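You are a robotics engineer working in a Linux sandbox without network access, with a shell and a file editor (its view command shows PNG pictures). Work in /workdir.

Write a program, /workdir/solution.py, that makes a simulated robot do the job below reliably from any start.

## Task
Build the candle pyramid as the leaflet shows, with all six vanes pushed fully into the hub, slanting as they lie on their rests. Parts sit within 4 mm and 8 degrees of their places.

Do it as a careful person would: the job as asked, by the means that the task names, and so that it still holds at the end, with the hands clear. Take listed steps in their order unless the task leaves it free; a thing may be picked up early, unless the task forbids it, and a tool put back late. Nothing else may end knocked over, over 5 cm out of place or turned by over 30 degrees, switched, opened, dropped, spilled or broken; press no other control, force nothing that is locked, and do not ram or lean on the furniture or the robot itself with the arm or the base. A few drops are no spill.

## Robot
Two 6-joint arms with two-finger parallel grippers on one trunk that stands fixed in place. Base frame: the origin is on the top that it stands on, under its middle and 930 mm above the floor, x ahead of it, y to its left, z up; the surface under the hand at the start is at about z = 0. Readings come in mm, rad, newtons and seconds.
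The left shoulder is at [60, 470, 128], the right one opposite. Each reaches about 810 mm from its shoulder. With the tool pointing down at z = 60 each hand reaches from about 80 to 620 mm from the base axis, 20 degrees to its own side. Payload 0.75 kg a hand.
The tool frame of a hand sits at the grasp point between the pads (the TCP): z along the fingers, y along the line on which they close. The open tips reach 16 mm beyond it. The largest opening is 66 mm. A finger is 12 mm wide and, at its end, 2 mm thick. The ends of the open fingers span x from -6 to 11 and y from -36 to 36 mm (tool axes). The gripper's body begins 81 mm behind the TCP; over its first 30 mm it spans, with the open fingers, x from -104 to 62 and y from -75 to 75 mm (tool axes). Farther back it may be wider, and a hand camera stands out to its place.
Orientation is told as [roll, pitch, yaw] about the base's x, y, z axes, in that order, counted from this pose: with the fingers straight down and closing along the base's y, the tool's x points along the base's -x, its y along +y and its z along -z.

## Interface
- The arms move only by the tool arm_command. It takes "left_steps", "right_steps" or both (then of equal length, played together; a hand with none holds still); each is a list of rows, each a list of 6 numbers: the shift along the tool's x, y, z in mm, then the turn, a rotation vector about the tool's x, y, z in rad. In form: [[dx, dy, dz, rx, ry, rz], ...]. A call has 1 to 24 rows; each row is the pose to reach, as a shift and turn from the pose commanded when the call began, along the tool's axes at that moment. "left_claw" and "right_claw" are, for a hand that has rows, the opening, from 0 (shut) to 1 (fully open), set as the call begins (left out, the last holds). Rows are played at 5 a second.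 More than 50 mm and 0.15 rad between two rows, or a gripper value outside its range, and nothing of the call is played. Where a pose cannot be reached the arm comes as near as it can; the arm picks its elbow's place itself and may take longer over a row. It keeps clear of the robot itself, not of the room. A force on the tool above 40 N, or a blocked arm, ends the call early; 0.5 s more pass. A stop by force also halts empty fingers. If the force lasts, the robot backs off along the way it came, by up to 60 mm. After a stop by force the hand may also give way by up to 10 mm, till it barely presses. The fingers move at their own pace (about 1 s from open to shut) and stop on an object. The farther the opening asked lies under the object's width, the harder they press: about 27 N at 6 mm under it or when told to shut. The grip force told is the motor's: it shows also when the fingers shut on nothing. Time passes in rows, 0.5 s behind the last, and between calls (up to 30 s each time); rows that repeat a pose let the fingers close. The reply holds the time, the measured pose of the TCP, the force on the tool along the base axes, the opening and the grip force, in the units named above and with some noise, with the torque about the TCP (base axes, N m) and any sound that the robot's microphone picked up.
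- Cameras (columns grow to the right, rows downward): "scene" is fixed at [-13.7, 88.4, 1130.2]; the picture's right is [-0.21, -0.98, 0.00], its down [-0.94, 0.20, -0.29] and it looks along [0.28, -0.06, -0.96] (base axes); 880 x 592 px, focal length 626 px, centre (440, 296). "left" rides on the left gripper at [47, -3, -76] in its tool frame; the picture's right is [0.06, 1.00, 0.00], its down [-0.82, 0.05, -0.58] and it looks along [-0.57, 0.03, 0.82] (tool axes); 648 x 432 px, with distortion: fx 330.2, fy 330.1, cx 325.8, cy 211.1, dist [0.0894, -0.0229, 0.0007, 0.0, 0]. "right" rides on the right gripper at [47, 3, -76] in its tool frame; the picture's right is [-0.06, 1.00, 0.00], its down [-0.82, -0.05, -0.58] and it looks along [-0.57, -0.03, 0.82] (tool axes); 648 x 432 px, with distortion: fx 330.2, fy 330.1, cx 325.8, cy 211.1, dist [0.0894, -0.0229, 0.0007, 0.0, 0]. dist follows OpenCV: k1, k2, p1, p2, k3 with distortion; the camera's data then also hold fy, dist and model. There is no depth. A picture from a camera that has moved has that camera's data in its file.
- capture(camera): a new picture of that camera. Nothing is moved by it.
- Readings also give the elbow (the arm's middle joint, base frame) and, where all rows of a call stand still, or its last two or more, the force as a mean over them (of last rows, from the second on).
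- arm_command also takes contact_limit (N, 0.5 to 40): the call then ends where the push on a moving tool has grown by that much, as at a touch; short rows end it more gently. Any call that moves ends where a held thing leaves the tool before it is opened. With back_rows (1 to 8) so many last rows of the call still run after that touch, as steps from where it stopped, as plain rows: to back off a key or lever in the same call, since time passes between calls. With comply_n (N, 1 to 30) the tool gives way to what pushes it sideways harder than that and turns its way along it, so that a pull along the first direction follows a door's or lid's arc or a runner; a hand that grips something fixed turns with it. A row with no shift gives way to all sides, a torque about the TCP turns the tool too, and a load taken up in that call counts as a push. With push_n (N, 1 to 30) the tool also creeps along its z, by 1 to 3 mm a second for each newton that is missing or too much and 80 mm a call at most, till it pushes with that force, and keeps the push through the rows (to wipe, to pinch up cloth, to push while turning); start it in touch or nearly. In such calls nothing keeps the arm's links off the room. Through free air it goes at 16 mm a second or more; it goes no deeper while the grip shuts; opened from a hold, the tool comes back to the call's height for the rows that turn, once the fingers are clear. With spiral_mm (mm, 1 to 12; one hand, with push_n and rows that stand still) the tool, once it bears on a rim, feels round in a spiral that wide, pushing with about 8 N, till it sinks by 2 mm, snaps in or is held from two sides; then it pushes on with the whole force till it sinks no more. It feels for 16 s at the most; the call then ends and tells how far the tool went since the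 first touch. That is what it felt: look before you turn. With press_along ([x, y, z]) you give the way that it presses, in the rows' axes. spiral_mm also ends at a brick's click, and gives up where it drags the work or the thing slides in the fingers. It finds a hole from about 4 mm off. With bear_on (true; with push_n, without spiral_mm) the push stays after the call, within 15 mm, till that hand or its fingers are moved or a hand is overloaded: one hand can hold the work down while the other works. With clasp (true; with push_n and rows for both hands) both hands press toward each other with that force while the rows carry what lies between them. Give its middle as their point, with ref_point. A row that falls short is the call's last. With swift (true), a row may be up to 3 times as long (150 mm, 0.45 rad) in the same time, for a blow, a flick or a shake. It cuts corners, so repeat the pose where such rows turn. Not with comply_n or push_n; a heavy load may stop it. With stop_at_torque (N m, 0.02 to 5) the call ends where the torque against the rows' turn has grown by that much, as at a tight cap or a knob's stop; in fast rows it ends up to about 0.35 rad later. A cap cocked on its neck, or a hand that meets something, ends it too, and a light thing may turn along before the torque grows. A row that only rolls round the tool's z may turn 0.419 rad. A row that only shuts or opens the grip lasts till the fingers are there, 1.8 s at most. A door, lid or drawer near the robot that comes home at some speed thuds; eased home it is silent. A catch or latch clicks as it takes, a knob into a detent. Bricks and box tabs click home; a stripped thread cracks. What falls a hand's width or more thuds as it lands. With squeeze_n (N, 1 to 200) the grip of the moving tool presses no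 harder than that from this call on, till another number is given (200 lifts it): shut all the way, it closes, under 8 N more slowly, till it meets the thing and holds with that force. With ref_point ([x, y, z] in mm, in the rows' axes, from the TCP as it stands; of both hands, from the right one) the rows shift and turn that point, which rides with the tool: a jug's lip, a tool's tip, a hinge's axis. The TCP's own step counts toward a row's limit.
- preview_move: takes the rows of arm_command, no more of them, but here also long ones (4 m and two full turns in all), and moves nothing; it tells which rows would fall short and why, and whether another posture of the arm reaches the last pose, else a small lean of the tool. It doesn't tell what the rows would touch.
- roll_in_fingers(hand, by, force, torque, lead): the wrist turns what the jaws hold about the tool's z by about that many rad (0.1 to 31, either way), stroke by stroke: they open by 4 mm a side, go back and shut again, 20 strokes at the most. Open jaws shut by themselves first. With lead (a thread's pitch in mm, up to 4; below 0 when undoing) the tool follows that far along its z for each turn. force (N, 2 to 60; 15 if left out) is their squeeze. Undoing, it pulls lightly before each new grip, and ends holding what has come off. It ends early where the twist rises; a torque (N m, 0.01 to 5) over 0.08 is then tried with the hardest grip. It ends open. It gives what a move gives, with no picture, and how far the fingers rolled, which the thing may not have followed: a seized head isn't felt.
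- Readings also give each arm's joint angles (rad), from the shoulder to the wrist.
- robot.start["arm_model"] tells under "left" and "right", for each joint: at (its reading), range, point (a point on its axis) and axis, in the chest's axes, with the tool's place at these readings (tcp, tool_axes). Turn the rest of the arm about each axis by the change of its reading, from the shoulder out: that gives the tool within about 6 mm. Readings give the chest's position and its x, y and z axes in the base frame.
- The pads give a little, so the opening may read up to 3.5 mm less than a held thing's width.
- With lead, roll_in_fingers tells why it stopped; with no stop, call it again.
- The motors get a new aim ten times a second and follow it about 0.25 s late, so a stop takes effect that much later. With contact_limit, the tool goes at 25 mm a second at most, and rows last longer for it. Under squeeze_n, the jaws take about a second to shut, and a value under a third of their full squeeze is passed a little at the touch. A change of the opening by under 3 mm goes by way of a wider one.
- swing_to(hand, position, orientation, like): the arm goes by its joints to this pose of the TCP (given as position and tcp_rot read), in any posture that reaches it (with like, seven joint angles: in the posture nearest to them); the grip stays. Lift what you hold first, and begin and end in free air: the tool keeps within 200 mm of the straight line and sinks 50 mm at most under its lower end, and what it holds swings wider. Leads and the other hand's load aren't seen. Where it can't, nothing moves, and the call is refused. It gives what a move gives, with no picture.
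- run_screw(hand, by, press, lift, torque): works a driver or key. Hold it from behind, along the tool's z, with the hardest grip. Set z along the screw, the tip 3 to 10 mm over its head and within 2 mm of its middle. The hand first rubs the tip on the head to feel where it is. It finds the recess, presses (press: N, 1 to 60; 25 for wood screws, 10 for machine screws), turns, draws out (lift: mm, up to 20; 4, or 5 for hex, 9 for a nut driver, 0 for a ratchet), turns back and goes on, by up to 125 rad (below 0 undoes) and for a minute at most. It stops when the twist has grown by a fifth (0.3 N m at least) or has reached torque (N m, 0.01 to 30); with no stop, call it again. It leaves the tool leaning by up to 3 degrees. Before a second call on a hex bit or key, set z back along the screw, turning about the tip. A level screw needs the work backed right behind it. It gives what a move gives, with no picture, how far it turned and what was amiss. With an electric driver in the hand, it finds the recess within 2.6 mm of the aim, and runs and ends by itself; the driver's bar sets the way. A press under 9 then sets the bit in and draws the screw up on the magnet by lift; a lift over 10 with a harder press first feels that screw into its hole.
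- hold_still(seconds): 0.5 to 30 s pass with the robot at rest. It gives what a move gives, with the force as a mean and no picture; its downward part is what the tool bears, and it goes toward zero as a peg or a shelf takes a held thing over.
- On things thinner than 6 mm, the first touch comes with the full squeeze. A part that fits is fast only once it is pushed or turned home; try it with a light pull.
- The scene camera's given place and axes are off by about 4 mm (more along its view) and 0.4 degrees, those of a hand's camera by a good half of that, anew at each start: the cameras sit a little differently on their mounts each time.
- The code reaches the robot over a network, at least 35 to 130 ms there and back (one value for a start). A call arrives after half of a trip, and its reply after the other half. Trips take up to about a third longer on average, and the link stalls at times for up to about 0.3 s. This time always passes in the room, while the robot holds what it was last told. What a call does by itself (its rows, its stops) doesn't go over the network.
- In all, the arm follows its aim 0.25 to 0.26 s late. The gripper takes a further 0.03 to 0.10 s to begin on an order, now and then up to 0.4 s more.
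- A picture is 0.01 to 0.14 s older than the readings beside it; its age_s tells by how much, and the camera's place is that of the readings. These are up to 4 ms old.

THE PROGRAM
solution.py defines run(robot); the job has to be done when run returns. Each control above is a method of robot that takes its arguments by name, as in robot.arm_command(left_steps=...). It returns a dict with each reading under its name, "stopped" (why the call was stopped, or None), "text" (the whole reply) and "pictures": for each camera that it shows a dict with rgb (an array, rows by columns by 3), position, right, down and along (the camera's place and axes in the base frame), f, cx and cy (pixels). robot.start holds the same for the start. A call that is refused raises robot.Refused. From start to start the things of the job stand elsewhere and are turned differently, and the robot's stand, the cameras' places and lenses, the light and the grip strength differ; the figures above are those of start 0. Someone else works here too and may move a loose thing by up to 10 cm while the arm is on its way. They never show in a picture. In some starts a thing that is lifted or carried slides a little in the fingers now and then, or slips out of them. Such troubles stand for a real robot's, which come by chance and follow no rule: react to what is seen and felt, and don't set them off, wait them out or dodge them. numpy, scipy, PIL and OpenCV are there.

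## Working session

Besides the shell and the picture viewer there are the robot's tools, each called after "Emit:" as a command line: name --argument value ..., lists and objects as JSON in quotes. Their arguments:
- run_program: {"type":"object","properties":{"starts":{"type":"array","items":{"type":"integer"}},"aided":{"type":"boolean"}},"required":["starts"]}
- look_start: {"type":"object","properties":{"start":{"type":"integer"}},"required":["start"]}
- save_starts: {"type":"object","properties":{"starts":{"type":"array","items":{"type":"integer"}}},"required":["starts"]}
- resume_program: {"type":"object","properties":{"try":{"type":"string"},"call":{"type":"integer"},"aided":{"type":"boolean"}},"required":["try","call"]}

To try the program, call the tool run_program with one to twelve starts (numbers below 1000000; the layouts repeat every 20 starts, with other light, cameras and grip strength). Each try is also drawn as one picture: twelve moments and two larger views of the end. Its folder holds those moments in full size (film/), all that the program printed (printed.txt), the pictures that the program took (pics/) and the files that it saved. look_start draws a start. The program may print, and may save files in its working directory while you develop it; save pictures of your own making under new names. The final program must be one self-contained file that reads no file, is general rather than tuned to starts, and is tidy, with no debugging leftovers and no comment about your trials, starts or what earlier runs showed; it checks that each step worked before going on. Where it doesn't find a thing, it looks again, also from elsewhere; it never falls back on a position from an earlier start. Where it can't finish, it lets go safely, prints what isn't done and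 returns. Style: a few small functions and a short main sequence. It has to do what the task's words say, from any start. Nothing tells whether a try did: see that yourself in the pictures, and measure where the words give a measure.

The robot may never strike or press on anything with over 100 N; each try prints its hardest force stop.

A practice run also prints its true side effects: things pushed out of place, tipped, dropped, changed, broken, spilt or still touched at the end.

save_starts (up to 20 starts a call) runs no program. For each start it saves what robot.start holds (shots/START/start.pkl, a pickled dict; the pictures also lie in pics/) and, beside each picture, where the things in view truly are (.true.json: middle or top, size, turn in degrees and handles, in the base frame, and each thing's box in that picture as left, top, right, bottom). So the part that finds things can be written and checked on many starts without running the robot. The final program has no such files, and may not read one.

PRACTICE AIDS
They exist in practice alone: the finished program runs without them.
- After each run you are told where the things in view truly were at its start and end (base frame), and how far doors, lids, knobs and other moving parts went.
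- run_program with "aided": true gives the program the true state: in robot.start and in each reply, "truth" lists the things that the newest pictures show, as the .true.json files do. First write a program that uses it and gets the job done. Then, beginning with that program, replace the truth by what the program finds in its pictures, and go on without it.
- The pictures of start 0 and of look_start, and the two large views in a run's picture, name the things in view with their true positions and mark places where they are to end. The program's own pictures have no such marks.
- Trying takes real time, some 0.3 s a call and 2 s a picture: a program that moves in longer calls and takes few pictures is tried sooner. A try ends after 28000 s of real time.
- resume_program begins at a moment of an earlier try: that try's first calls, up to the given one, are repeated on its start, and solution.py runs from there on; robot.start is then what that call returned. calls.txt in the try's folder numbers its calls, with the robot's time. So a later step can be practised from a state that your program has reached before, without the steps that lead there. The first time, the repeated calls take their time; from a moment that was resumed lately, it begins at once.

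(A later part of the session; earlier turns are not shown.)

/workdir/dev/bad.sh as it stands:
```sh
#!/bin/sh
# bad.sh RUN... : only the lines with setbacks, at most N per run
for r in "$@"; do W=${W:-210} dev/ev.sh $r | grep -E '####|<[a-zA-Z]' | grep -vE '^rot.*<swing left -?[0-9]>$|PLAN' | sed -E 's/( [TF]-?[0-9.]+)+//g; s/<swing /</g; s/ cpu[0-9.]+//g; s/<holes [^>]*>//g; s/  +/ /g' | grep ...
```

```bash
cd /workdir; dev/bad.sh $(ls runs | grep ^028_)
```

```text
#### 028_start164
sin4 c70 t111: idF raz35/lean13/up g12.9 !91 stopped in row 4 (right hand): the held thing left the tool; the command <the hub left the fingers>
sin4 c168 t263: raz-66/lean34/up <the singer is not as it was seen>
sin4 c173 t270: idF <the singer is not where it was seen>
van15 c635 t943: raz90/lean15/dn g7.1 > 10.9 7.8 0.4 <The pyramid is built.>
#### 028_start165
van15 c640 t902: raz90/lean20/dn g6.9 > 12.3 12.4 8.7 3.3 2.8 <The pyramid is built.>
#### 028_start166
van15 c632 t858: raz90/lean20/dn g6.7 > 10.0 2.2 -0.0 <The pyramid is built.>
#### 028_start167
sin2 c65 t107: lNONE <staging 20> raz-0/lean0/dn g18.6 raz119/lean40/up g18.9 > 8.4 2.6 0.7
pil8 c302 t506: laz-105/lean65/dn <staging 16> lNONE g18.1 <the pillar was not seen in front of its hole>
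van15 c692 t1041: raz90/lean20/dn g6.5 > 9.6 1.3 -0.1 <The pyramid is built.>
#### 028_start168
sin3 c122 t178: raz-0/lean30/dn <staging 19> raz-0/lean15/dn g18.8 raz-121/lean31/up g19.0 > 9.1 > 3.1 0.2
pre10 c663 t958: g0.0 <The pyramid is built.>
#### 028_start169
van15 c641 t840: raz90/lean20/dn g6.7 > 13.3 10.2 4.8 0.1 <The pyramid is built.>
#### 028_start170
sin2 c65 t99: lNONE <staging 21> raz-132/lean21/up g18.7 raz-146/lean26/up g18.4 > 0.9
van11 c461 t669: raz90/lean20/dn g7.0 <slid [13. -0. 15.] [ 1. 55. -0.]> <the right arm cannot reach>
van11 c474 t685: <staging aside> raz82/lean12/dn <staging 19> raz84/lean17/dn g6.9 raz73/lean20/dn g6.7 > 11.6 9.2 3.2 0.6
van15 c689 t978: raz90/lean20/dn g7.3 > 10.4 1.9 0.2 <The pyramid is built.>
#### 028_start171
van15 c608 t873: raz90/lean20/dn g6.7 > 10.3 2.6 -0.2 <The pyramid is built.>
#### 028_start172
van15 c610 t828: raz90/lean20/dn g6.6 > 10.2 2.1 -0.4 <The pyramid is built.>
#### 028_start173
rot10 c638 t872: g0.0 <left -0> <The pyramid is built.>
#### 028_start174
sin3 c80 t126: raz180/lean25/dn <staging 16> raz180/lean0/up g18.5 raz120/lean44/up g18.6 > 9.9 > 4.4 0.7
sin4 c136 t230: lNONE <staging 19> raz-0/lean0/dn g18.5 raz-90/lean34/up g18.5 > 9.3 > 8.7 > 8.3 3.1 0.6
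van15 c655 t960: raz90/lean10/dn g6.9 > 13.9! > 11.3 8.5 0.6 <The pyramid is built.>
#### 028_start183
sin2 c70 t108: raz40/lean16/dn g11.2 <the fingers shut to 11.2 mm on the vane>
sin2 c164 t269: raz95/lean10/dn g6.8 <cleared> raz-4/lean36/up g18.7 > 9.4 > 3.4 0.3
van10 c420 t628: raz54/lean18/dn <staging 16> raz56/lean23/dn g6.8 raz41/lean28/dn g10.9 <the fingers shut to 10.9 mm on the vane>
van15 c664 t975: raz90/lean20/dn g6.8 > 10.2 2.1 0.3 <The pyramid is built.>
```

Emit:
run_program --starts '[175,176,177,178,179,180,181,182,184,185,186,187]'

```text
start 175: the program ran to its end; ended at 980 s after 660 calls; force stops 0; side effects: none; picture: runs/029_start175/film.png
truly, at the start (base frame, mm): green turntable middle [131.0, 141.0, 79.0], turned -7.0 degrees; carol singer middle [496.0, -288.0, 22.0], turned -90.0 degrees; carol singer middle [168.0, -85.0, 42.0], turned 52.0 degrees; carol singer middle [116.0, -282.0, 30.0], turned 30.0 degrees; turned pillar middle [220.0, 285.0, 81.0], turned -90.0 degrees; turned pillar middle [280.0, 285.0, 81.0], turned -90.0 degrees; turned pillar middle [340.0, 285.0, 81.0], turned -90.0 degrees; turned pillar middle [400.0, 285.0, 81.0], turned -90.0 degrees; roof cross middle [422.0, 155.0, 18.0], turned -45.0 degrees; vane hub middle [266.0, -478.0, 20.0], turned -170.0 degrees; pyramid vane middle [209.0, -245.0, 30.0], turned -91.0 degrees; pyramid vane middle [209.0, -377.0, 30.0], turned -91.0 degrees; pyramid vane middle [279.0, -245.0, 30.0], turned -91.0 degrees; pyramid vane middle [279.0, -377.0, 30.0], turned -91.0 degrees; pyramid vane middle [349.0, -245.0, 30.0], turned -91.0 degrees; pyramid vane middle [349.0, -377.0, 30.0], turned -91.0 degrees
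truly, at the end (base frame, mm): green turntable middle [310.0, -59.0, 103.0], turned -10.0 degrees; carol singer middle [347.0, -66.0, 69.0], turned 11.0 degrees; carol singer middle [297.0, -23.0, 69.0], turned 72.0 degrees; carol singer middle [286.0, -88.0, 69.0], turned 79.0 degrees; turned pillar middle [370.0, -119.0, 87.0], turned 165.0 degrees; turned pillar middle [370.0, 1.0, 87.0], turned -60.0 degrees; turned pillar middle [250.0, -120.0, 87.0], turned 165.0 degrees; turned pillar middle [250.0, 1.0, 87.0], turned -165.0 degrees; roof cross middle [310.0, -59.0, 148.0], turned -135.0 degrees; vane hub middle [310.0, -59.0, 186.0], turned 40.0 degrees; pyramid vane middle [360.0, -19.0, 175.0], turned 38.0 degrees; pyramid vane middle [261.0, -98.0, 176.0], turned -141.0 degrees; pyramid vane middle [370.0, -81.0, 175.0], turned -21.0 degrees; pyramid vane middle [251.0, -35.0, 176.0], turned 158.0 degrees; pyramid vane middle [322.0, -121.0, 176.0], turned -79.0 degrees; pyramid vane middle [301.0, 4.0, 175.0], turned 98.0 degrees
The pyramid is built.

start 176: the program ran to its end; ended at 876 s after 639 calls; force stops 0; side effects: none; picture: runs/029_start176/film.png
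truly, at the start (base frame, mm): green turntable middle [121.0, 88.0, 79.0], turned -8.0 degrees; carol singer middle [400.0, -253.0, 42.0], turned 32.0 degrees; carol singer middle [399.0, -172.0, 42.0], turned 118.0 degrees; carol singer middle [229.0, -364.0, 30.0], turned -30.0 degrees; turned pillar middle [220.0, 385.0, 81.0], turned -90.0 degrees; turned pillar middle [280.0, 385.0, 81.0], turned -90.0 degrees; turned pillar middle [340.0, 385.0, 81.0], turned -90.0 degrees; turned pillar middle [400.0, 385.0, 81.0], turned -90.0 degrees; roof cross middle [422.0, 255.0, 18.0], turned -45.0 degrees; vane hub middle [385.0, -384.0, 20.0], turned 160.0 degrees; pyramid vane middle [209.0, -145.0, 30.0], turned -91.0 degrees; pyramid vane middle [209.0, -277.0, 30.0], turned -91.0 degrees; pyramid vane middle [279.0, -145.0, 30.0], turned -91.0 degrees; pyramid vane middle [279.0, -277.0, 30.0], turned -91.0 degrees; pyramid vane middle [349.0, -145.0, 30.0], turned -91.0 degrees; pyramid vane middle [349.0, -277.0, 30.0], turned -91.0 degrees
truly, at the end (base frame, mm): green turntable middle [311.0, 40.0, 103.0], turned 4.0 degrees; carol singer middle [294.0, 6.0, 69.0], turned 96.0 degrees; carol singer middle [289.0, 71.0, 69.0], turned -150.0 degrees; carol singer middle [349.0, 43.0, 69.0], turned -61.0 degrees; turned pillar middle [370.0, -20.0, 87.0], turned 0.0 degrees; turned pillar middle [370.0, 100.0, 87.0], turned -165.0 degrees; turned pillar middle [250.0, -20.0, 87.0], turned 165.0 degrees; turned pillar middle [250.0, 100.0, 87.0], turned 165.0 degrees; roof cross middle [310.0, 40.0, 148.0], turned -135.0 degrees; vane hub middle [310.0, 40.0, 186.0], turned -64.0 degrees; pyramid vane middle [374.0, 34.0, 175.0], turned -5.0 degrees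; pyramid vane middle [247.0, 45.0, 175.0], turned 174.0 degrees; pyramid vane middle [338.0, -17.0, 175.0], turned -64.0 degrees; pyramid vane middle [283.0, 97.0, 176.0], turned 115.0 degrees; pyramid vane middle [275.0, -14.0, 175.0], turned -123.0 degrees; pyramid vane middle [347.0, 92.0, 175.0], turned 55.0 degrees
The pyramid is built.

start 177: the program ran to its end; ended at 919 s after 670 calls; force stops 0; side effects: none; picture: runs/029_start177/film.png
truly, at the start (base frame, mm): green turntable middle [240.0, 245.0, 94.0], turned -90.0 degrees; carol singer middle [442.0, -8.0, 42.0], turned -49.0 degrees; carol singer middle [260.0, -384.0, 30.0], turned -173.0 degrees; carol singer middle [402.0, -212.0, 42.0], turned 157.0 degrees; turned pillar middle [220.0, 385.0, 81.0], turned -90.0 degrees; turned pillar middle [280.0, 385.0, 81.0], turned -90.0 degrees; turned pillar middle [340.0, 385.0, 81.0], turned -90.0 degrees; turned pillar middle [400.0, 385.0, 81.0], turned -90.0 degrees; roof cross middle [422.0, 255.0, 18.0], turned -45.0 degrees; vane hub middle [133.0, -205.0, 20.0], turned -20.0 degrees; pyramid vane middle [209.0, -145.0, 30.0], turned -91.0 degrees; pyramid vane middle [209.0, -277.0, 30.0], turned -91.0 degrees; pyramid vane middle [279.0, -145.0, 30.0], turned -91.0 degrees; pyramid vane middle [279.0, -277.0, 30.0], turned -91.0 degrees; pyramid vane middle [349.0, -145.0, 30.0], turned -91.0 degrees; pyramid vane middle [349.0, -277.0, 30.0], turned -91.0 degrees
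truly, at the end (base frame, mm): green turntable middle [311.0, 40.0, 103.0], turned -123.0 degrees; carol singer middle [290.0, 8.0, 69.0], turned 155.0 degrees; carol singer middle [293.0, 74.0, 69.0], turned -130.0 degrees; turned pillar middle [370.0, -20.0, 87.0], turned -30.0 degrees; turned pillar middle [371.0, 100.0, 87.0], turned -90.0 degrees; turned pillar middle [251.0, -20.0, 87.0], turned 165.0 degrees; turned pillar middle [250.0, 100.0, 87.0], turned -179.0 degrees; roof cross middle [311.0, 40.0, 148.0], turned -45.0 degrees; vane hub middle [311.0, 40.0, 186.0], turned 116.0 degrees; pyramid vane middle [347.0, 92.0, 175.0], turned 55.0 degrees; pyramid vane middle [277.0, -13.0, 176.0], turned -123.0 degrees; pyramid vane middle [374.0, 36.0, 175.0], turned -4.0 degrees; pyramid vane middle [248.0, 46.0, 176.0], turned 174.0 degrees; pyramid vane middle [340.0, -17.0, 175.0], turned -63.0 degrees; pyramid vane middle [284.0, 98.0, 175.0], turned 114.0 degrees; long cardboard box middle [340.0, -680.0, 100.0], turned -178.0 degrees
The pyramid is built.

start 178: the program ran to its end; ended at 917 s after 680 calls; force stops 0; side effects: none; picture: runs/029_start178/film.png
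truly, at the start (base frame, mm): green turntable middle [180.0, 207.0, 84.0], turned -82.0 degrees; carol singer middle [187.0, -94.0, 30.0], turned -14.0 degrees; carol singer middle [457.0, -255.0, 42.0], turned -120.0 degrees; carol singer middle [430.0, -470.0, 30.0], turned 21.0 degrees; turned pillar middle [270.0, 285.0, 81.0], turned -90.0 degrees; turned pillar middle [330.0, 285.0, 81.0], turned -90.0 degrees; turned pillar middle [390.0, 285.0, 81.0], turned -90.0 degrees; turned pillar middle [450.0, 285.0, 81.0], turned -90.0 degrees; roof cross middle [472.0, 155.0, 18.0], turned -45.0 degrees; vane hub middle [261.0, -477.0, 20.0], turned -93.0 degrees; pyramid vane middle [259.0, -245.0, 30.0], turned -91.0 degrees; pyramid vane middle [259.0, -377.0, 30.0], turned -91.0 degrees; pyramid vane middle [329.0, -245.0, 30.0], turned -91.0 degrees; pyramid vane middle [329.0, -377.0, 30.0], turned -91.0 degrees; pyramid vane middle [399.0, -245.0, 30.0], turned -91.0 degrees; pyramid vane middle [399.0, -377.0, 30.0], turned -91.0 degrees
truly, at the end (base frame, mm): green turntable middle [361.0, -60.0, 103.0], turned 97.0 degrees; carol singer middle [356.0, -22.0, 69.0], turned 21.0 degrees; carol singer middle [331.0, -83.0, 69.0], turned -66.0 degrees; carol singer middle [396.0, -75.0, 69.0], turned 0.0 degrees; turned pillar middle [420.0, -120.0, 87.0], turned 150.0 degrees; turned pillar middle [420.0, 0.0, 87.0], turned -60.0 degrees; turned pillar middle [300.0, -120.0, 87.0], turned 164.0 degrees; turned pillar middle [300.0, 0.0, 87.0], turned -165.0 degrees; roof cross middle [361.0, -60.0, 148.0], turned -135.0 degrees; vane hub middle [361.0, -60.0, 186.0], turned -71.0 degrees; pyramid vane middle [403.0, -12.0, 175.0], turned 48.0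 degrees; pyramid vane middle [320.0, -108.0, 176.0], turned -130.0 degrees; pyramid vane middle [424.0, -71.0, 175.0], turned -10.0 degrees; pyramid vane middle [299.0, -46.0, 176.0], turned 167.0 degrees; pyramid vane middle [383.0, -119.0, 175.0], turned -69.0 degrees; pyramid vane middle [341.0, 1.0, 175.0], turned 107.0 degrees
The pyramid is built.

start 179: the program ran to its end; ended at 1046 s after 736 calls; force stops 0; side effects: none; picture: runs/029_start179/film.png
truly, at the start (base frame, mm): green turntable middle [132.0, 205.0, 84.0], turned 42.0 degrees; carol singer middle [111.0, 48.0, 10.0], turned 94.0 degrees; carol singer middle [416.0, -306.0, 42.0], turned -13.0 degrees; carol singer middle [316.0, -418.0, 30.0], turned -140.0 degrees; turned pillar middle [220.0, 335.0, 81.0], turned -90.0 degrees; turned pillar middle [280.0, 335.0, 81.0], turned -90.0 degrees; turned pillar middle [340.0, 335.0, 81.0], turned -90.0 degrees; turned pillar middle [400.0, 335.0, 81.0], turned -90.0 degrees; roof cross middle [422.0, 205.0, 18.0], turned -45.0 degrees; vane hub middle [452.0, -421.0, 20.0], turned -43.0 degrees; pyramid vane middle [209.0, -195.0, 30.0], turned -91.0 degrees; pyramid vane middle [209.0, -327.0, 30.0], turned -91.0 degrees; pyramid vane middle [279.0, -195.0, 30.0], turned -91.0 degrees; pyramid vane middle [279.0, -327.0, 30.0], turned -91.0 degrees; pyramid vane middle [349.0, -195.0, 30.0], turned -91.0 degrees; pyramid vane middle [349.0, -327.0, 30.0], turned -91.0 degrees
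truly, at the end (base frame, mm): green turntable middle [311.0, -9.0, 103.0], turned 129.0 degrees; carol singer middle [287.0, 20.0, 69.0], turned 48.0 degrees; carol singer middle [348.0, -4.0, 69.0], turned -48.0 degrees; carol singer middle [297.0, -45.0, 69.0], turned -146.0 degrees; turned pillar middle [370.0, -70.0, 87.0], turned -1.0 degrees; turned pillar middle [371.0, 50.0, 87.0], turned -75.0 degrees; turned pillar middle [250.0, -70.0, 87.0], turned 150.0 degrees; turned pillar middle [250.0, 51.0, 87.0], turned 180.0 degrees; roof cross middle [310.0, -9.0, 148.0], turned -135.0 degrees; vane hub middle [310.0, -9.0, 186.0], turned -4.0 degrees; pyramid vane middle [337.0, -67.0, 175.0], turned -66.0 degrees; pyramid vane middle [284.0, 49.0, 175.0], turned 114.0 degrees; pyramid vane middle [274.0, -62.0, 175.0], turned -125.0 degrees; pyramid vane middle [346.0, 44.0, 175.0], turned 56.0 degrees; pyramid vane middle [246.0, -3.0, 175.0], turned 174.0 degrees; pyramid vane middle [374.0, -15.0, 176.0], turned -5.0 degrees
The pyramid is built.

start 180: the program ran to its end; ended at 897 s after 615 calls; force stops 0; side effects: none; picture: runs/029_start180/film.png
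truly, at the start (base frame, mm): green turntable middle [169.0, 142.0, 77.0], turned 110.0 degrees; carol singer middle [496.0, -117.0, 42.0], turned -167.0 degrees; carol singer middle [321.0, -465.0, 30.0], turned -101.0 degrees; carol singer middle [495.0, -404.0, 42.0], turned -89.0 degrees; turned pillar middle [270.0, 285.0, 81.0], turned -90.0 degrees; turned pillar middle [330.0, 285.0, 81.0], turned -90.0 degrees; turned pillar middle [390.0, 285.0, 81.0], turned -90.0 degrees; turned pillar middle [450.0, 285.0, 81.0], turned -90.0 degrees; roof cross middle [472.0, 155.0, 18.0], turned -45.0 degrees; vane hub middle [476.0, -463.0, 20.0], turned -11.0 degrees; pyramid vane middle [259.0, -245.0, 30.0], turned -91.0 degrees; pyramid vane middle [259.0, -377.0, 30.0], turned -91.0 degrees; pyramid vane middle [329.0, -245.0, 30.0], turned -91.0 degrees; pyramid vane middle [329.0, -377.0, 30.0], turned -91.0 degrees; pyramid vane middle [399.0, -245.0, 30.0], turned -91.0 degrees; pyramid vane middle [399.0, -377.0, 30.0], turned -91.0 degrees
truly, at the end (base frame, mm): green turntable middle [360.0, -60.0, 103.0], turned -140.0 degrees; carol singer middle [331.0, -85.0, 69.0], turned -125.0 degrees; carol singer middle [353.0, -22.0, 69.0], turned 11.0 degrees; carol singer middle [395.0, -73.0, 69.0], turned -92.0 degrees; turned pillar middle [420.0, 1.0, 87.0], turned 165.0 degrees; turned pillar middle [300.0, -120.0, 87.0], turned 165.0 degrees; turned pillar middle [300.0, 0.0, 87.0], turned -165.0 degrees; turned pillar middle [420.0, -120.0, 87.0], turned -61.0 degrees; roof cross middle [360.0, -59.0, 148.0], turned -135.0 degrees; vane hub middle [360.0, -60.0, 186.0], turned 165.0 degrees; pyramid vane middle [405.0, -15.0, 175.0], turned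 44.0 degrees; pyramid vane middle [315.0, -104.0, 176.0], turned -135.0 degrees; pyramid vane middle [421.0, -76.0, 175.0], turned -15.0 degrees; pyramid vane middle [299.0, -42.0, 176.0], turned 164.0 degrees; pyramid vane middle [377.0, -121.0, 175.0], turned -74.0 degrees; pyramid vane middle [344.0, 2.0, 175.0], turned 104.0 degrees
The pyramid is built.

start 181: the program ran to its end; ended at 908 s after 640 calls; force stops 0; side effects: none; picture: runs/029_start181/film.png
truly, at the start (base frame, mm): green turntable middle [132.0, 232.0, 84.0], turned 13.0 degrees; carol singer middle [404.0, -155.0, 42.0], turned -1.0 degrees; carol singer middle [398.0, -212.0, 42.0], turned 38.0 degrees; carol singer middle [399.0, -354.0, 42.0], turned -170.0 degrees; turned pillar middle [220.0, 335.0, 81.0], turned -90.0 degrees; turned pillar middle [280.0, 335.0, 81.0], turned -90.0 degrees; turned pillar middle [340.0, 335.0, 81.0], turned -90.0 degrees; turned pillar middle [400.0, 335.0, 81.0], turned -90.0 degrees; roof cross middle [422.0, 205.0, 18.0], turned -45.0 degrees; vane hub middle [443.0, -413.0, 20.0], turned 38.0 degrees; pyramid vane middle [209.0, -195.0, 30.0], turned -91.0 degrees; pyramid vane middle [209.0, -327.0, 30.0], turned -91.0 degrees; pyramid vane middle [279.0, -195.0, 30.0], turned -91.0 degrees; pyramid vane middle [279.0, -327.0, 30.0], turned -91.0 degrees; pyramid vane middle [349.0, -195.0, 30.0], turned -91.0 degrees; pyramid vane middle [349.0, -327.0, 30.0], turned -91.0 degrees
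truly, at the end (base frame, mm): green turntable middle [310.0, -11.0, 103.0], turned -142.0 degrees; carol singer middle [305.0, 27.0, 69.0], turned 36.0 degrees; carol singer middle [280.0, -34.0, 69.0], turned 90.0 degrees; carol singer middle [346.0, -25.0, 69.0], turned -179.0 degrees; turned pillar middle [370.0, -70.0, 87.0], turned -19.0 degrees; turned pillar middle [371.0, 50.0, 87.0], turned -75.0 degrees; turned pillar middle [250.0, -70.0, 87.0], turned 165.0 degrees; turned pillar middle [250.0, 50.0, 87.0], turned 180.0 degrees; roof cross middle [311.0, -10.0, 148.0], turned -135.0 degrees; vane hub middle [310.0, -10.0, 186.0], turned -128.0 degrees; pyramid vane middle [350.0, 39.0, 175.0], turned 51.0 degrees; pyramid vane middle [271.0, -61.0, 175.0], turned -127.0 degrees; pyramid vane middle [373.0, -19.0, 175.0], turned -8.0 degrees; pyramid vane middle [247.0, -1.0, 175.0], turned 171.0 degrees; pyramid vane middle [335.0, -69.0, 175.0], turned -67.0 degrees; pyramid vane middle [288.0, 49.0, 175.0], turned 111.0 degrees
The pyramid is built.

start 182: the program ran to its end; ended at 901 s after 648 calls; force stops 0; side effects: none; picture: runs/029_start182/film.png
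truly, at the start (base frame, mm): green turntable middle [119.0, 195.0, 79.0], turned 88.0 degrees; carol singer middle [447.0, -384.0, 10.0], turned -170.0 degrees; carol singer middle [163.0, -229.0, 42.0], turned 7.0 degrees; carol singer middle [407.0, -155.0, 42.0], turned 147.0 degrees; turned pillar middle [220.0, 385.0, 81.0], turned -90.0 degrees; turned pillar middle [280.0, 385.0, 81.0], turned -90.0 degrees; turned pillar middle [340.0, 385.0, 81.0], turned -90.0 degrees; turned pillar middle [400.0, 385.0, 81.0], turned -90.0 degrees; roof cross middle [422.0, 255.0, 18.0], turned -45.0 degrees; vane hub middle [125.0, -308.0, 20.0], turned -45.0 degrees; pyramid vane middle [209.0, -145.0, 30.0], turned -91.0 degrees; pyramid vane middle [209.0, -277.0, 30.0], turned -91.0 degrees; pyramid vane middle [279.0, -145.0, 30.0], turned -91.0 degrees; pyramid vane middle [279.0, -277.0, 30.0], turned -91.0 degrees; pyramid vane middle [349.0, -145.0, 30.0], turned -91.0 degrees; pyramid vane middle [349.0, -277.0, 30.0], turned -91.0 degrees
truly, at the end (base frame, mm): green turntable middle [310.0, 40.0, 103.0], turned 120.0 degrees; carol singer middle [291.0, 8.0, 69.0], turned -90.0 degrees; carol singer middle [348.0, 40.0, 69.0], turned -81.0 degrees; carol singer middle [291.0, 73.0, 69.0], turned -155.0 degrees; turned pillar middle [370.0, -20.0, 87.0], turned 0.0 degrees; turned pillar middle [370.0, 100.0, 87.0], turned -165.0 degrees; turned pillar middle [250.0, -20.0, 87.0], turned 165.0 degrees; turned pillar middle [250.0, 100.0, 87.0], turned 165.0 degrees; roof cross middle [310.0, 40.0, 148.0], turned -45.0 degrees; vane hub middle [310.0, 40.0, 186.0], turned 118.0 degrees; pyramid vane middle [345.0, 94.0, 175.0], turned 56.0 degrees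; pyramid vane middle [277.0, -13.0, 175.0], turned -122.0 degrees; pyramid vane middle [374.0, 37.0, 175.0], turned -3.0 degrees; pyramid vane middle [247.0, 44.0, 175.0], turned 177.0 degrees; pyramid vane middle [339.0, -16.0, 175.0], turned -63.0 degrees; pyramid vane middle [282.0, 97.0, 175.0], turned 117.0 degrees
The pyramid is built.

start 184: the program ran to its end; ended at 904 s after 668 calls; force stops 0; side effects: none; picture: runs/029_start184/film.png
truly, at the start (base frame, mm): green turntable middle [144.0, 244.0, 84.0], turned 168.0 degrees; carol singer middle [132.0, -100.0, 30.0], turned 87.0 degrees; carol singer middle [310.0, -385.0, 30.0], turned -52.0 degrees; carol singer middle [444.0, -58.0, 42.0], turned -96.0 degrees; turned pillar middle [280.0, 385.0, 81.0], turned -90.0 degrees; turned pillar middle [340.0, 385.0, 81.0], turned -90.0 degrees; turned pillar middle [400.0, 385.0, 81.0], turned -90.0 degrees; roof cross middle [422.0, 255.0, 18.0], turned -45.0 degrees; pyramid vane middle [209.0, -145.0, 30.0], turned -91.0 degrees; pyramid vane middle [209.0, -277.0, 30.0], turned -91.0 degrees; pyramid vane middle [279.0, -145.0, 30.0], turned -91.0 degrees; pyramid vane middle [279.0, -277.0, 30.0], turned -91.0 degrees; pyramid vane middle [349.0, -145.0, 30.0], turned -91.0 degrees; pyramid vane middle [349.0, -277.0, 30.0], turned -91.0 degrees; pyramid base middle [310.0, 40.0, 27.0], turned -90.0 degrees; pyramid parts board middle [340.0, 40.0, 18.0], turned -90.0 degrees
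truly, at the end (base frame, mm): green turntable middle [310.0, 40.0, 103.0], turned -121.0 degrees; carol singer middle [292.0, 73.0, 69.0], turned 101.0 degrees; carol singer middle [349.0, 39.0, 69.0], turned -97.0 degrees; carol singer middle [291.0, 7.0, 69.0], turned -66.0 degrees; turned pillar middle [370.0, -20.0, 87.0], turned 0.0 degrees; turned pillar middle [371.0, 100.0, 87.0], turned -165.0 degrees; turned pillar middle [250.0, -20.0, 87.0], turned 165.0 degrees; turned pillar middle [250.0, 100.0, 87.0], turned 165.0 degrees; roof cross middle [311.0, 40.0, 148.0], turned -135.0 degrees; vane hub middle [311.0, 40.0, 186.0], turned -64.0 degrees; pyramid vane middle [347.0, 92.0, 175.0], turned 55.0 degrees; pyramid vane middle [275.0, -12.0, 176.0], turned -124.0 degrees; pyramid vane middle [374.0, 35.0, 175.0], turned -5.0 degrees; pyramid vane middle [247.0, 46.0, 175.0], turned 174.0 degrees; pyramid vane middle [339.0, -17.0, 175.0], turned -64.0 degrees; pyramid vane middle [284.0, 98.0, 175.0], turned 114.0 degrees
The pyramid is built.

start 185: the program ran to its end; ended at 970 s after 645 calls; force stops 0; side effects: none; picture: runs/029_start185/film.png
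truly, at the start (base frame, mm): green turntable middle [111.0, 144.0, 77.0], turned 3.0 degrees; carol singer middle [337.0, -364.0, 30.0], turned -115.0 degrees; carol singer middle [401.0, -191.0, 42.0], turned 87.0 degrees; carol singer middle [445.0, -292.0, 42.0], turned 88.0 degrees; turned pillar middle [220.0, 385.0, 81.0], turned -90.0 degrees; turned pillar middle [280.0, 385.0, 81.0], turned -90.0 degrees; turned pillar middle [340.0, 385.0, 81.0], turned -90.0 degrees; turned pillar middle [400.0, 385.0, 81.0], turned -90.0 degrees; roof cross middle [422.0, 255.0, 18.0], turned -45.0 degrees; vane hub middle [431.0, -375.0, 20.0], turned 76.0 degrees; pyramid vane middle [209.0, -145.0, 30.0], turned -91.0 degrees; pyramid vane middle [209.0, -277.0, 30.0], turned -91.0 degrees; pyramid vane middle [279.0, -145.0, 30.0], turned -91.0 degrees; pyramid vane middle [279.0, -277.0, 30.0], turned -91.0 degrees; pyramid vane middle [349.0, -145.0, 30.0], turned -91.0 degrees; pyramid vane middle [349.0, -277.0, 30.0], turned -91.0 degrees
truly, at the end (base frame, mm): green turntable middle [311.0, 40.0, 103.0], turned 125.0 degrees; carol singer middle [294.0, 6.0, 69.0], turned -123.0 degrees; carol singer middle [289.0, 72.0, 69.0], turned 154.0 degrees; carol singer middle [349.0, 43.0, 69.0], turned 47.0 degrees; turned pillar middle [371.0, -20.0, 87.0], turned -15.0 degrees; turned pillar middle [371.0, 100.0, 87.0], turned -89.0 degrees; turned pillar middle [251.0, -20.0, 87.0], turned 165.0 degrees; turned pillar middle [250.0, 100.0, 87.0], turned 179.0 degrees; roof cross middle [311.0, 40.0, 148.0], turned -45.0 degrees; vane hub middle [311.0, 41.0, 186.0], turned -72.0 degrees; pyramid vane middle [354.0, 87.0, 175.0], turned 47.0 degrees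; pyramid vane middle [269.0, -6.0, 176.0], turned -132.0 degrees; pyramid vane middle [373.0, 27.0, 175.0], turned -12.0 degrees; pyramid vane middle [249.0, 55.0, 175.0], turned 167.0 degrees; pyramid vane middle [331.0, -20.0, 176.0], turned -72.0 degrees; pyramid vane middle [292.0, 101.0, 175.0], turned 107.0 degrees
The pyramid is built.

start 186: the program ran to its end; ended at 913 s after 658 calls; force stops 0; side effects: none; picture: runs/029_start186/film.png
truly, at the start (base frame, mm): green turntable middle [146.0, 93.0, 77.0], turned 134.0 degrees; carol singer middle [501.0, 28.0, 42.0], turned 123.0 degrees; carol singer middle [457.0, -153.0, 42.0], turned 80.0 degrees; carol singer middle [229.0, -78.0, 42.0], turned -88.0 degrees; turned pillar middle [270.0, 335.0, 81.0], turned -90.0 degrees; turned pillar middle [330.0, 335.0, 81.0], turned -90.0 degrees; turned pillar middle [390.0, 335.0, 81.0], turned -90.0 degrees; turned pillar middle [450.0, 335.0, 81.0], turned -90.0 degrees; roof cross middle [472.0, 205.0, 18.0], turned -45.0 degrees; vane hub middle [468.0, -361.0, 32.0], turned 30.0 degrees; pyramid vane middle [259.0, -195.0, 30.0], turned -91.0 degrees; pyramid vane middle [259.0, -327.0, 30.0], turned -91.0 degrees; pyramid vane middle [329.0, -195.0, 30.0], turned -91.0 degrees; pyramid vane middle [329.0, -327.0, 30.0], turned -91.0 degrees; pyramid vane middle [399.0, -195.0, 30.0], turned -91.0 degrees; pyramid vane middle [399.0, -327.0, 30.0], turned -91.0 degrees
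truly, at the end (base frame, mm): green turntable middle [360.0, -10.0, 103.0], turned -140.0 degrees; carol singer middle [354.0, 27.0, 69.0], turned 73.0 degrees; carol singer middle [331.0, -35.0, 69.0], turned 105.0 degrees; carol singer middle [396.0, -24.0, 69.0], turned -121.0 degrees; turned pillar middle [420.0, -70.0, 87.0], turned -30.0 degrees; turned pillar middle [420.0, 50.0, 87.0], turned -60.0 degrees; turned pillar middle [300.0, -70.0, 87.0], turned 165.0 degrees; turned pillar middle [300.0, 50.0, 87.0], turned -165.0 degrees; roof cross middle [360.0, -10.0, 148.0], turned -45.0 degrees; vane hub middle [360.0, -10.0, 186.0], turned 170.0 degrees; pyramid vane middle [403.0, 38.0, 175.0], turned 48.0 degrees; pyramid vane middle [320.0, -59.0, 176.0], turned -130.0 degrees; pyramid vane middle [423.0, -22.0, 175.0], turned -11.0 degrees; pyramid vane middle [298.0, 3.0, 176.0], turned 168.0 degrees; pyramid vane middle [383.0, -70.0, 175.0], turned -70.0 degrees; pyramid vane middle [341.0, 50.0, 175.0], turned 108.0 degrees
The pyramid is built.

start 187: the program ran to its end; ended at 1020 s after 732 calls; force stops 0; side effects: none; picture: runs/029_start187/film.png
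truly, at the start (base frame, mm): green turntable middle [290.0, 145.0, 94.0], turned -90.0 degrees; carol singer middle [454.0, -225.0, 42.0], turned 60.0 degrees; carol singer middle [546.0, -248.0, 22.0], turned -90.0 degrees; carol singer middle [465.0, -291.0, 42.0], turned -139.0 degrees; turned pillar middle [330.0, 285.0, 81.0], turned -90.0 degrees; turned pillar middle [390.0, 285.0, 81.0], turned -90.0 degrees; turned pillar middle [450.0, 285.0, 81.0], turned -90.0 degrees; roof cross middle [472.0, 155.0, 18.0], turned -45.0 degrees; pyramid vane middle [259.0, -245.0, 30.0], turned -91.0 degrees; pyramid vane middle [259.0, -377.0, 30.0], turned -91.0 degrees; pyramid vane middle [329.0, -245.0, 30.0], turned -91.0 degrees; pyramid vane middle [329.0, -377.0, 30.0], turned -91.0 degrees; pyramid vane middle [399.0, -245.0, 30.0], turned -91.0 degrees; pyramid vane middle [399.0, -377.0, 30.0], turned -91.0 degrees; pyramid base middle [360.0, -60.0, 27.0], turned -90.0 degrees; pyramid parts board middle [390.0, -60.0, 18.0], turned -90.0 degrees
truly, at the end (base frame, mm): green turntable middle [360.0, -60.0, 103.0], turned -137.0 degrees; carol singer middle [352.0, -24.0, 69.0], turned 89.0 degrees; carol singer middle [332.0, -86.0, 69.0], turned -142.0 degrees; carol singer middle [396.0, -71.0, 69.0], turned -156.0 degrees; turned pillar middle [420.0, 0.0, 87.0], turned 165.0 degrees; turned pillar middle [300.0, -121.0, 87.0], turned 165.0 degrees; turned pillar middle [300.0, 0.0, 87.0], turned -165.0 degrees; turned pillar middle [420.0, -120.0, 87.0], turned -61.0 degrees; roof cross middle [360.0, -60.0, 148.0], turned -135.0 degrees; vane hub middle [360.0, -60.0, 186.0], turned 48.0 degrees; pyramid vane middle [404.0, -13.0, 175.0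], turned 47.0 degrees; pyramid vane middle [319.0, -108.0, 176.0], turned -131.0 degrees; pyramid vane middle [423.0, -73.0, 175.0], turned -11.0 degrees; pyramid vane middle [298.0, -46.0, 176.0], turned 167.0 degrees; pyramid vane middle [382.0, -121.0, 175.0], turned -70.0 degrees; pyramid vane middle [341.0, 0.0, 175.0], turned 107.0 degrees
The pyramid is built.
```

```bash
cd /workdir; dev/bad.sh $(ls runs | grep ^029_) | grep -v '^van15.*built.>$'; wc -l src/*.py
```

```text
#### 029_start175
sin2 c71 t112: lNONE <staging 18> raz-0/lean0/dn g18.6 raz119/lean43/up g18.7 > 8.4 2.5 0.5
#### 029_start176
rot15 c620 t840: g0.0 <left 2> <The pyramid is built.>
#### 029_start177
pre15 c651 t888: g0.1 <The pyramid is built.>
#### 029_start178
#### 029_start179
sin2 c64 t98: lNONE <staging 16> laz2/lean0/dn g18.6 laz-27/lean45/up g18.7 > 8.4 8.2 > 8.5 4.3 0.5
rot10 c717 t1008: g0.2 <left 1> <The pyramid is built.>
#### 029_start180
#### 029_start181
tur0 c35 t51: laz169/lean10/dn g5.1 <slid [ 29. 27. -26.] [ 9. -9. -2.]> > 12.0 > 6.3 0.3
#### 029_start182
#### 029_start184
#### 029_start185
#### 029_start186
#### 029_start187
sin2 c65 t103: lNONE <staging 20> raz-0/lean1/dn g18.8 raz119/lean45/up g18.7 > 9.7 > 8.8 > 3.8 0.6
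    95 src/a_geom.py
   197 src/b_shape.py
   156 src/c_model.py
   286 src/d_fit.py
   208 src/e_arm.py
   158 src/f_parts.py
   265 src/g_bench.py
   296 src/h_plan.py
   348 src/i_hands.py
   265 src/j_job.py
  2274 total
```

```bash
cd /workdir; cat src/j_job.py
```

```text
# ---------------------------------------------------------------- the job

def survey(bench):
    """Find the mat and the loose parts, and learn where the hands truly are."""
    find_mat(bench)
    for arm in bench.arms:
        park(bench, arm)
    find_mat(bench)
    spot_lost(bench, scene_view(bench))
    for arm in bench.arms:
        calibrate_camera(bench.robot, arm)
        look_around(bench, arm, SURVEY)


def turn_to_face(bench, direction):
    """The turn of the hub that brings a direction round to where the right arm puts vanes in best."""
    shoulder = (bench.stand.T @ bench.right.shoulder)[:3, 3] - bench.base.T[:3, 3]
    return wrap(heading(shoulder) - rad(8) - heading(direction))


def facing_costs(bench, poses, holes):
    """A cost for how far from the right arm the nearest of so many holes round each pose faces."""
    return np.array([(wrap(turn_to_face(bench, T[:3, 0]), 2 * np.pi / holes) / 0.35) ** 2 for T in poses])


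def place_for(bench, part):
    base, turntable, hub = bench.base, bench.turntable, bench.hub
    others = [p for p in bench.parts if p.kind is part.kind and p is not part]
    if part.kind is TURNTABLE:
        seats = turned_about(pose(SHAFT_FOOT * Z), 24)
        return Place(base, seats, BEARING_TOP - SHAFT_FOOT, costs=facing_costs(bench, seats, 3))
    if part.kind is SINGER:
        holes = free_seats(turntable, [pose(hole - SINGER_PEG * Z) for hole in SINGER_HOLES], others)
        seats = [T for hole in holes for T in turned_about(hole, 24)]
        return Place(turntable, seats, SINGER_PEG)
    if part.kind is PILLAR:
        holes = free_seats(base, [pose(hole + PILLAR_FOOT * Z) for hole in PILLAR_HOLES], others)
        seats = [T for hole in holes for T in turned_about(hole, 24)]
        return Place(base, seats, PILLAR_PEG, costs=np.repeat(np.arange(len(holes)) * 3.0, 24))
    if part.kind is CROSS:
        seats = turned_about(pose(CROSS_FOOT * Z, rot(np.pi / 4 * Z)), 4)
        return Place(base, seats, SHAFT_FOOT + SHAFT_LENGTH - CROSS_FOOT)
    if part.kind is HUB:
        seats = turned_about(pose(HUB_FOOT * Z), 24)
        return Place(base, seats, SHAFT_FOOT + SHAFT_LENGTH - HUB_FOOT, costs=facing_costs(bench, seats, 6))
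    seats = free_seats(hub, SOCKETS, others)
    return Place(hub, seats, SOCKET_DEPTH, -X, facing_costs(bench, hub.world() @ seats, 1))


def free_hand(bench, arm):
    """Leave the part in the hole that it is well into, or else lay it down."""
    part, place = arm.held, place_for(bench, arm.held)
    seat = place.entered(part)
    if seat is not None and place.shortfall(seat, part)[0] < place.depth - 4:
        let_go(arm, part)
    else:
        put_aside(bench, part)
    part.sure = False


def fit_part(bench, part):
    """Find a part, grip it and put it in; one that sits in its hole already is only pushed home."""
    arm, views = bench.arm_with(part), []
    if arm and (part.setbacks % 3 == 0 or seat_for(bench, arm, place_for(bench, part)) is None):
        free_hand(bench, arm)
        arm = None
    if not arm and part.kind is SINGER:
        find_turn(bench, bench.turntable, [scene_view(bench)] + look(bench, bench.arms).views)
    if not part.found:
        search(bench, part)
    if part.parent is bench.hub:
        return
    if not arm and not part.sure:
        views = examine(bench, part)
    at_hub = part.kind is VANE and not arm and norm(part.world()[:3, 3] - bench.hub.middle()) < HUB_FLAT + 3
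    if at_hub:
        find_turn(bench, bench.hub, views)
    place = place_for(bench, part)
    seat = place.entered(part)
    if seat is not None:
        place = place.only(seat)
    if not arm:
        if judge(part, place) or part.parent is bench.hub:
            return
        if at_hub:
            part.sure = False
            raise Failed('a vane is at the hub but in no free socket')
        arm = pick(bench, part, place, [bench.right] if part.kind is VANE else bench.arms, views)
        if seat is None:
            lift(arm)
    {VANE: VaneInsertion, CROSS: ShaftInsertion, HUB: ShaftInsertion}.get(part.kind, Insertion)(bench, arm, place).run()


def play(part):
    """How far a part may have shifted in its hole."""
    if part.kind is not VANE:
        return part.spread([0.4, 0.4, 2], 1.5, 0 * Z)
    return part.spread([2, 0.4, 0.4], 1.5, 0 * Z) if part.fitted else part.spread([3.5, 0.4, 0.4], [1.5, 4, 2], 0 * Z)


def recheck(bench, group):
    """Look with both hands whether these parts, all in their holes on one holder, are home."""
    holder, before = group[0].parent, [p.T for p in group]
    doubts = {holder: holder.spread(1, [2, 2, 6])} if isinstance(holder, Part) else {}
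    doubts.update({p: play(p) for p in group})
    fit = look(bench, bench.arms, doubts)
    if holder in doubts and fit.support(*group)[0] < 0.5:
        for part, T in zip(group, before):
            part.T = T
        find_turn(bench, holder, fit.views)
        fit = look(bench, bench.arms, doubts)
    for part, T in zip(group, before):
        part.sure = not missing(fit, part)
        if part.sure and not borne_out(fit, part):
            part.T = T
        judge(part, place_for(bench, part))


def inspect(bench, group):
    """See that none of a group's parts has been shifted while the others went in."""
    points = np.array([p.middle() for p in group])
    for arm in bench.arms:
        others = ghost(bench.other(arm), bench.other(arm).tool())
        go(bench, arm, viewpoint(bench, arm, points, 260, 55, avoid=others))
    recheck(bench, group)


def hover(bench, vane, poses):
    """Bring the right hand over the first of the poses, see how the vane stands, and shut the fingers."""
    arm = bench.right
    points = apply(vane.world(), np.outer([16, 30, 50], X))
    watch(bench, arm, [*poses, *(backed(T, 45) for T in poses)], points, FULL_OPENING)
    go(bench, arm, backed(poses[0], 50))
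    recheck(bench, bench.riders(bench.hub)[1:])
    if vane.parent is not bench.hub:
        raise Failed('a vane was not seen in its socket')
    arm.grip(0)


def withdraw(bench, T):
    bench.right.move(T, 8.0)
    bench.right.move(backed(T, 50), 20.0)
    bench.right.grip(FULL_OPENING)
    recheck(bench, bench.riders(bench.hub)[1:])


def facing(bench, vane, angle=0.0):
    """Level axes at the foot of the shaft, with x so far round from the vane."""
    return shifted(turn((heading(vane.world()[:3, 0]) + angle) * Z), bench.base.T[:3, 3])


def press_home(bench, vane):
    """Push a vane in with a finger at its outer end, lifting that end on the way lest the stem jam."""
    def stroke():
        x, _, z = apply(inv(facing(bench, vane)) @ vane.world(), VANE_LENGTH * X)
        home, high = apply(SOCKETS[0], VANE_LENGTH * X)[0], max(z + 6, HUB_FOOT + SOCKET_HEIGHT + 9)
        return [facing(bench, vane) @ pose([out, 0, up], tool_axes(180, 35)) @ pose([9, 0, 4])
                for out, up in ((x + 20, z - 2), (x + 3, z - 1), (home - 4, high), (home + 20, high))]

    hover(bench, vane, stroke())
    start, touch, end, clear = stroke()
    for T, pace in ((start, 12.0), (touch, 6.0), (end, 4.0)):
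        bench.right.move(T, pace)
    vane.T = min(SOCKETS, key=lambda T: norm(offset(T, vane.T)[3:])) @ turn(rad(3) * Y)
    withdraw(bench, clear)
    if not vane.fitted:
        raise Failed('a vane is not fully in after a push')


def turn_rotor(bench, vane):
    """Turn the hub with a fingertip at the side of a vane, till the next socket faces the right arm."""
    def finger(angle):
        return facing(bench, vane, angle) @ grasp([88, 0, HUB_FOOT], 180, 20, 0, 0)

    def arc():
        angle = turn_to_face(bench, vane.world()[:3, 0]) - np.pi / 3
        return angle, [finger(a) for a in np.linspace(rad(33), angle + rad(14.5), 9)]

    hover(bench, vane, arc()[1][::4])
    angle, poses = arc()
    bench.right.move(poses[0], 12.0)
    bench.right.follow(bench.right.reach(poses), 5.0)
    bench.hub.T = turn(angle * Z) @ bench.hub.T
    withdraw(bench, finger(rad(25)))
    if facing_vane(bench) is vane:
        raise Failed('the hub did not turn')


def facing_vane(bench):
    """The vane, if any, in the socket that faces the right arm."""
    socket = min(bench.hub.world() @ SOCKETS, key=lambda T: abs(turn_to_face(bench, T[:3, 0])))
    return next((p for p in bench.riders(bench.hub)[1:] if p.world()[:3, 0] @ socket[:3, 0] > 0.9), None)


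def next_step(bench, group):
    """What to do next, and with which part: one in hand or in doubt comes first, then a lost or a lying one."""
    loose = [p for p in group if not p.fitted and p.parent is not bench.hub]
    urgent = [p for p in loose if p.parent or p.found and not p.sure]
    held = [arm.held for arm in bench.arms if arm.held]
    vane = facing_vane(bench) if group is bench.vanes else None
    if held and held[0] not in group:
        return put_aside, held[0]
    if not urgent and vane:
        return turn_rotor if vane.fitted else press_home, vane
    return fit_part, min(held or urgent or loose, key=lambda p: (p.setbacks // 2, p.found, p.world()[2, 2] > 0.5))


def regroup(bench):
    """After a setback, shun the present postures, and open the empty hands so that their cameras see all."""
    for arm in bench.arms:
        arm.mishaps.append(arm.q)
        if not arm.held and arm.width < FULL_OPENING - 10:
            with contextlib.suppress(Failed):
                park(bench, arm)
                arm.grip(FULL_OPENING)


def fit_group(bench, group):
    for _ in range(6 * len(group) + 4):
        if all(p.fitted for p in group):
            return
        act, part = next_step(bench, group)
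        try:
            act(bench, part)
            for arm in bench.arms:
                arm.mishaps.clear()
            if len(group) > 1 and all(p.fitted for p in group):
                inspect(bench, group)
        except (Failed, ValueError) as problem:
            print('Setback:', problem)
            part.setbacks += 1
            regroup(bench)
    if not all(p.fitted for p in group):
        raise Failed(f'the {group[0].kind.name} step could not be finished')


def build(bench):
    for group in ([bench.turntable], bench.singers, bench.pillars, [bench.cross], [bench.hub], bench.vanes):
        fit_group(bench, group)


def finish(bench):
    """Lay down what is still held, take the hands clear and say what is not done."""
    for arm in bench.arms:
        try:
            if arm.held:
                free_hand(bench, arm)
            park(bench, arm)
        except Exception as problem:
            print('While clearing the hands:', problem)
    left_over = collections.Counter(p.kind.name for p in bench.parts if not p.fitted)
    listed = ', '.join(f'{count} x {name}' for name, count in left_over.items())
    print(f'Not in place: {listed}' if listed else 'The pyramid is built.')


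def run(robot):
    bench = Bench(robot)
    try:
        survey(bench)
        build(bench)
    except Exception as problem:
        print('Stopped:', problem)
    finish(bench)
```

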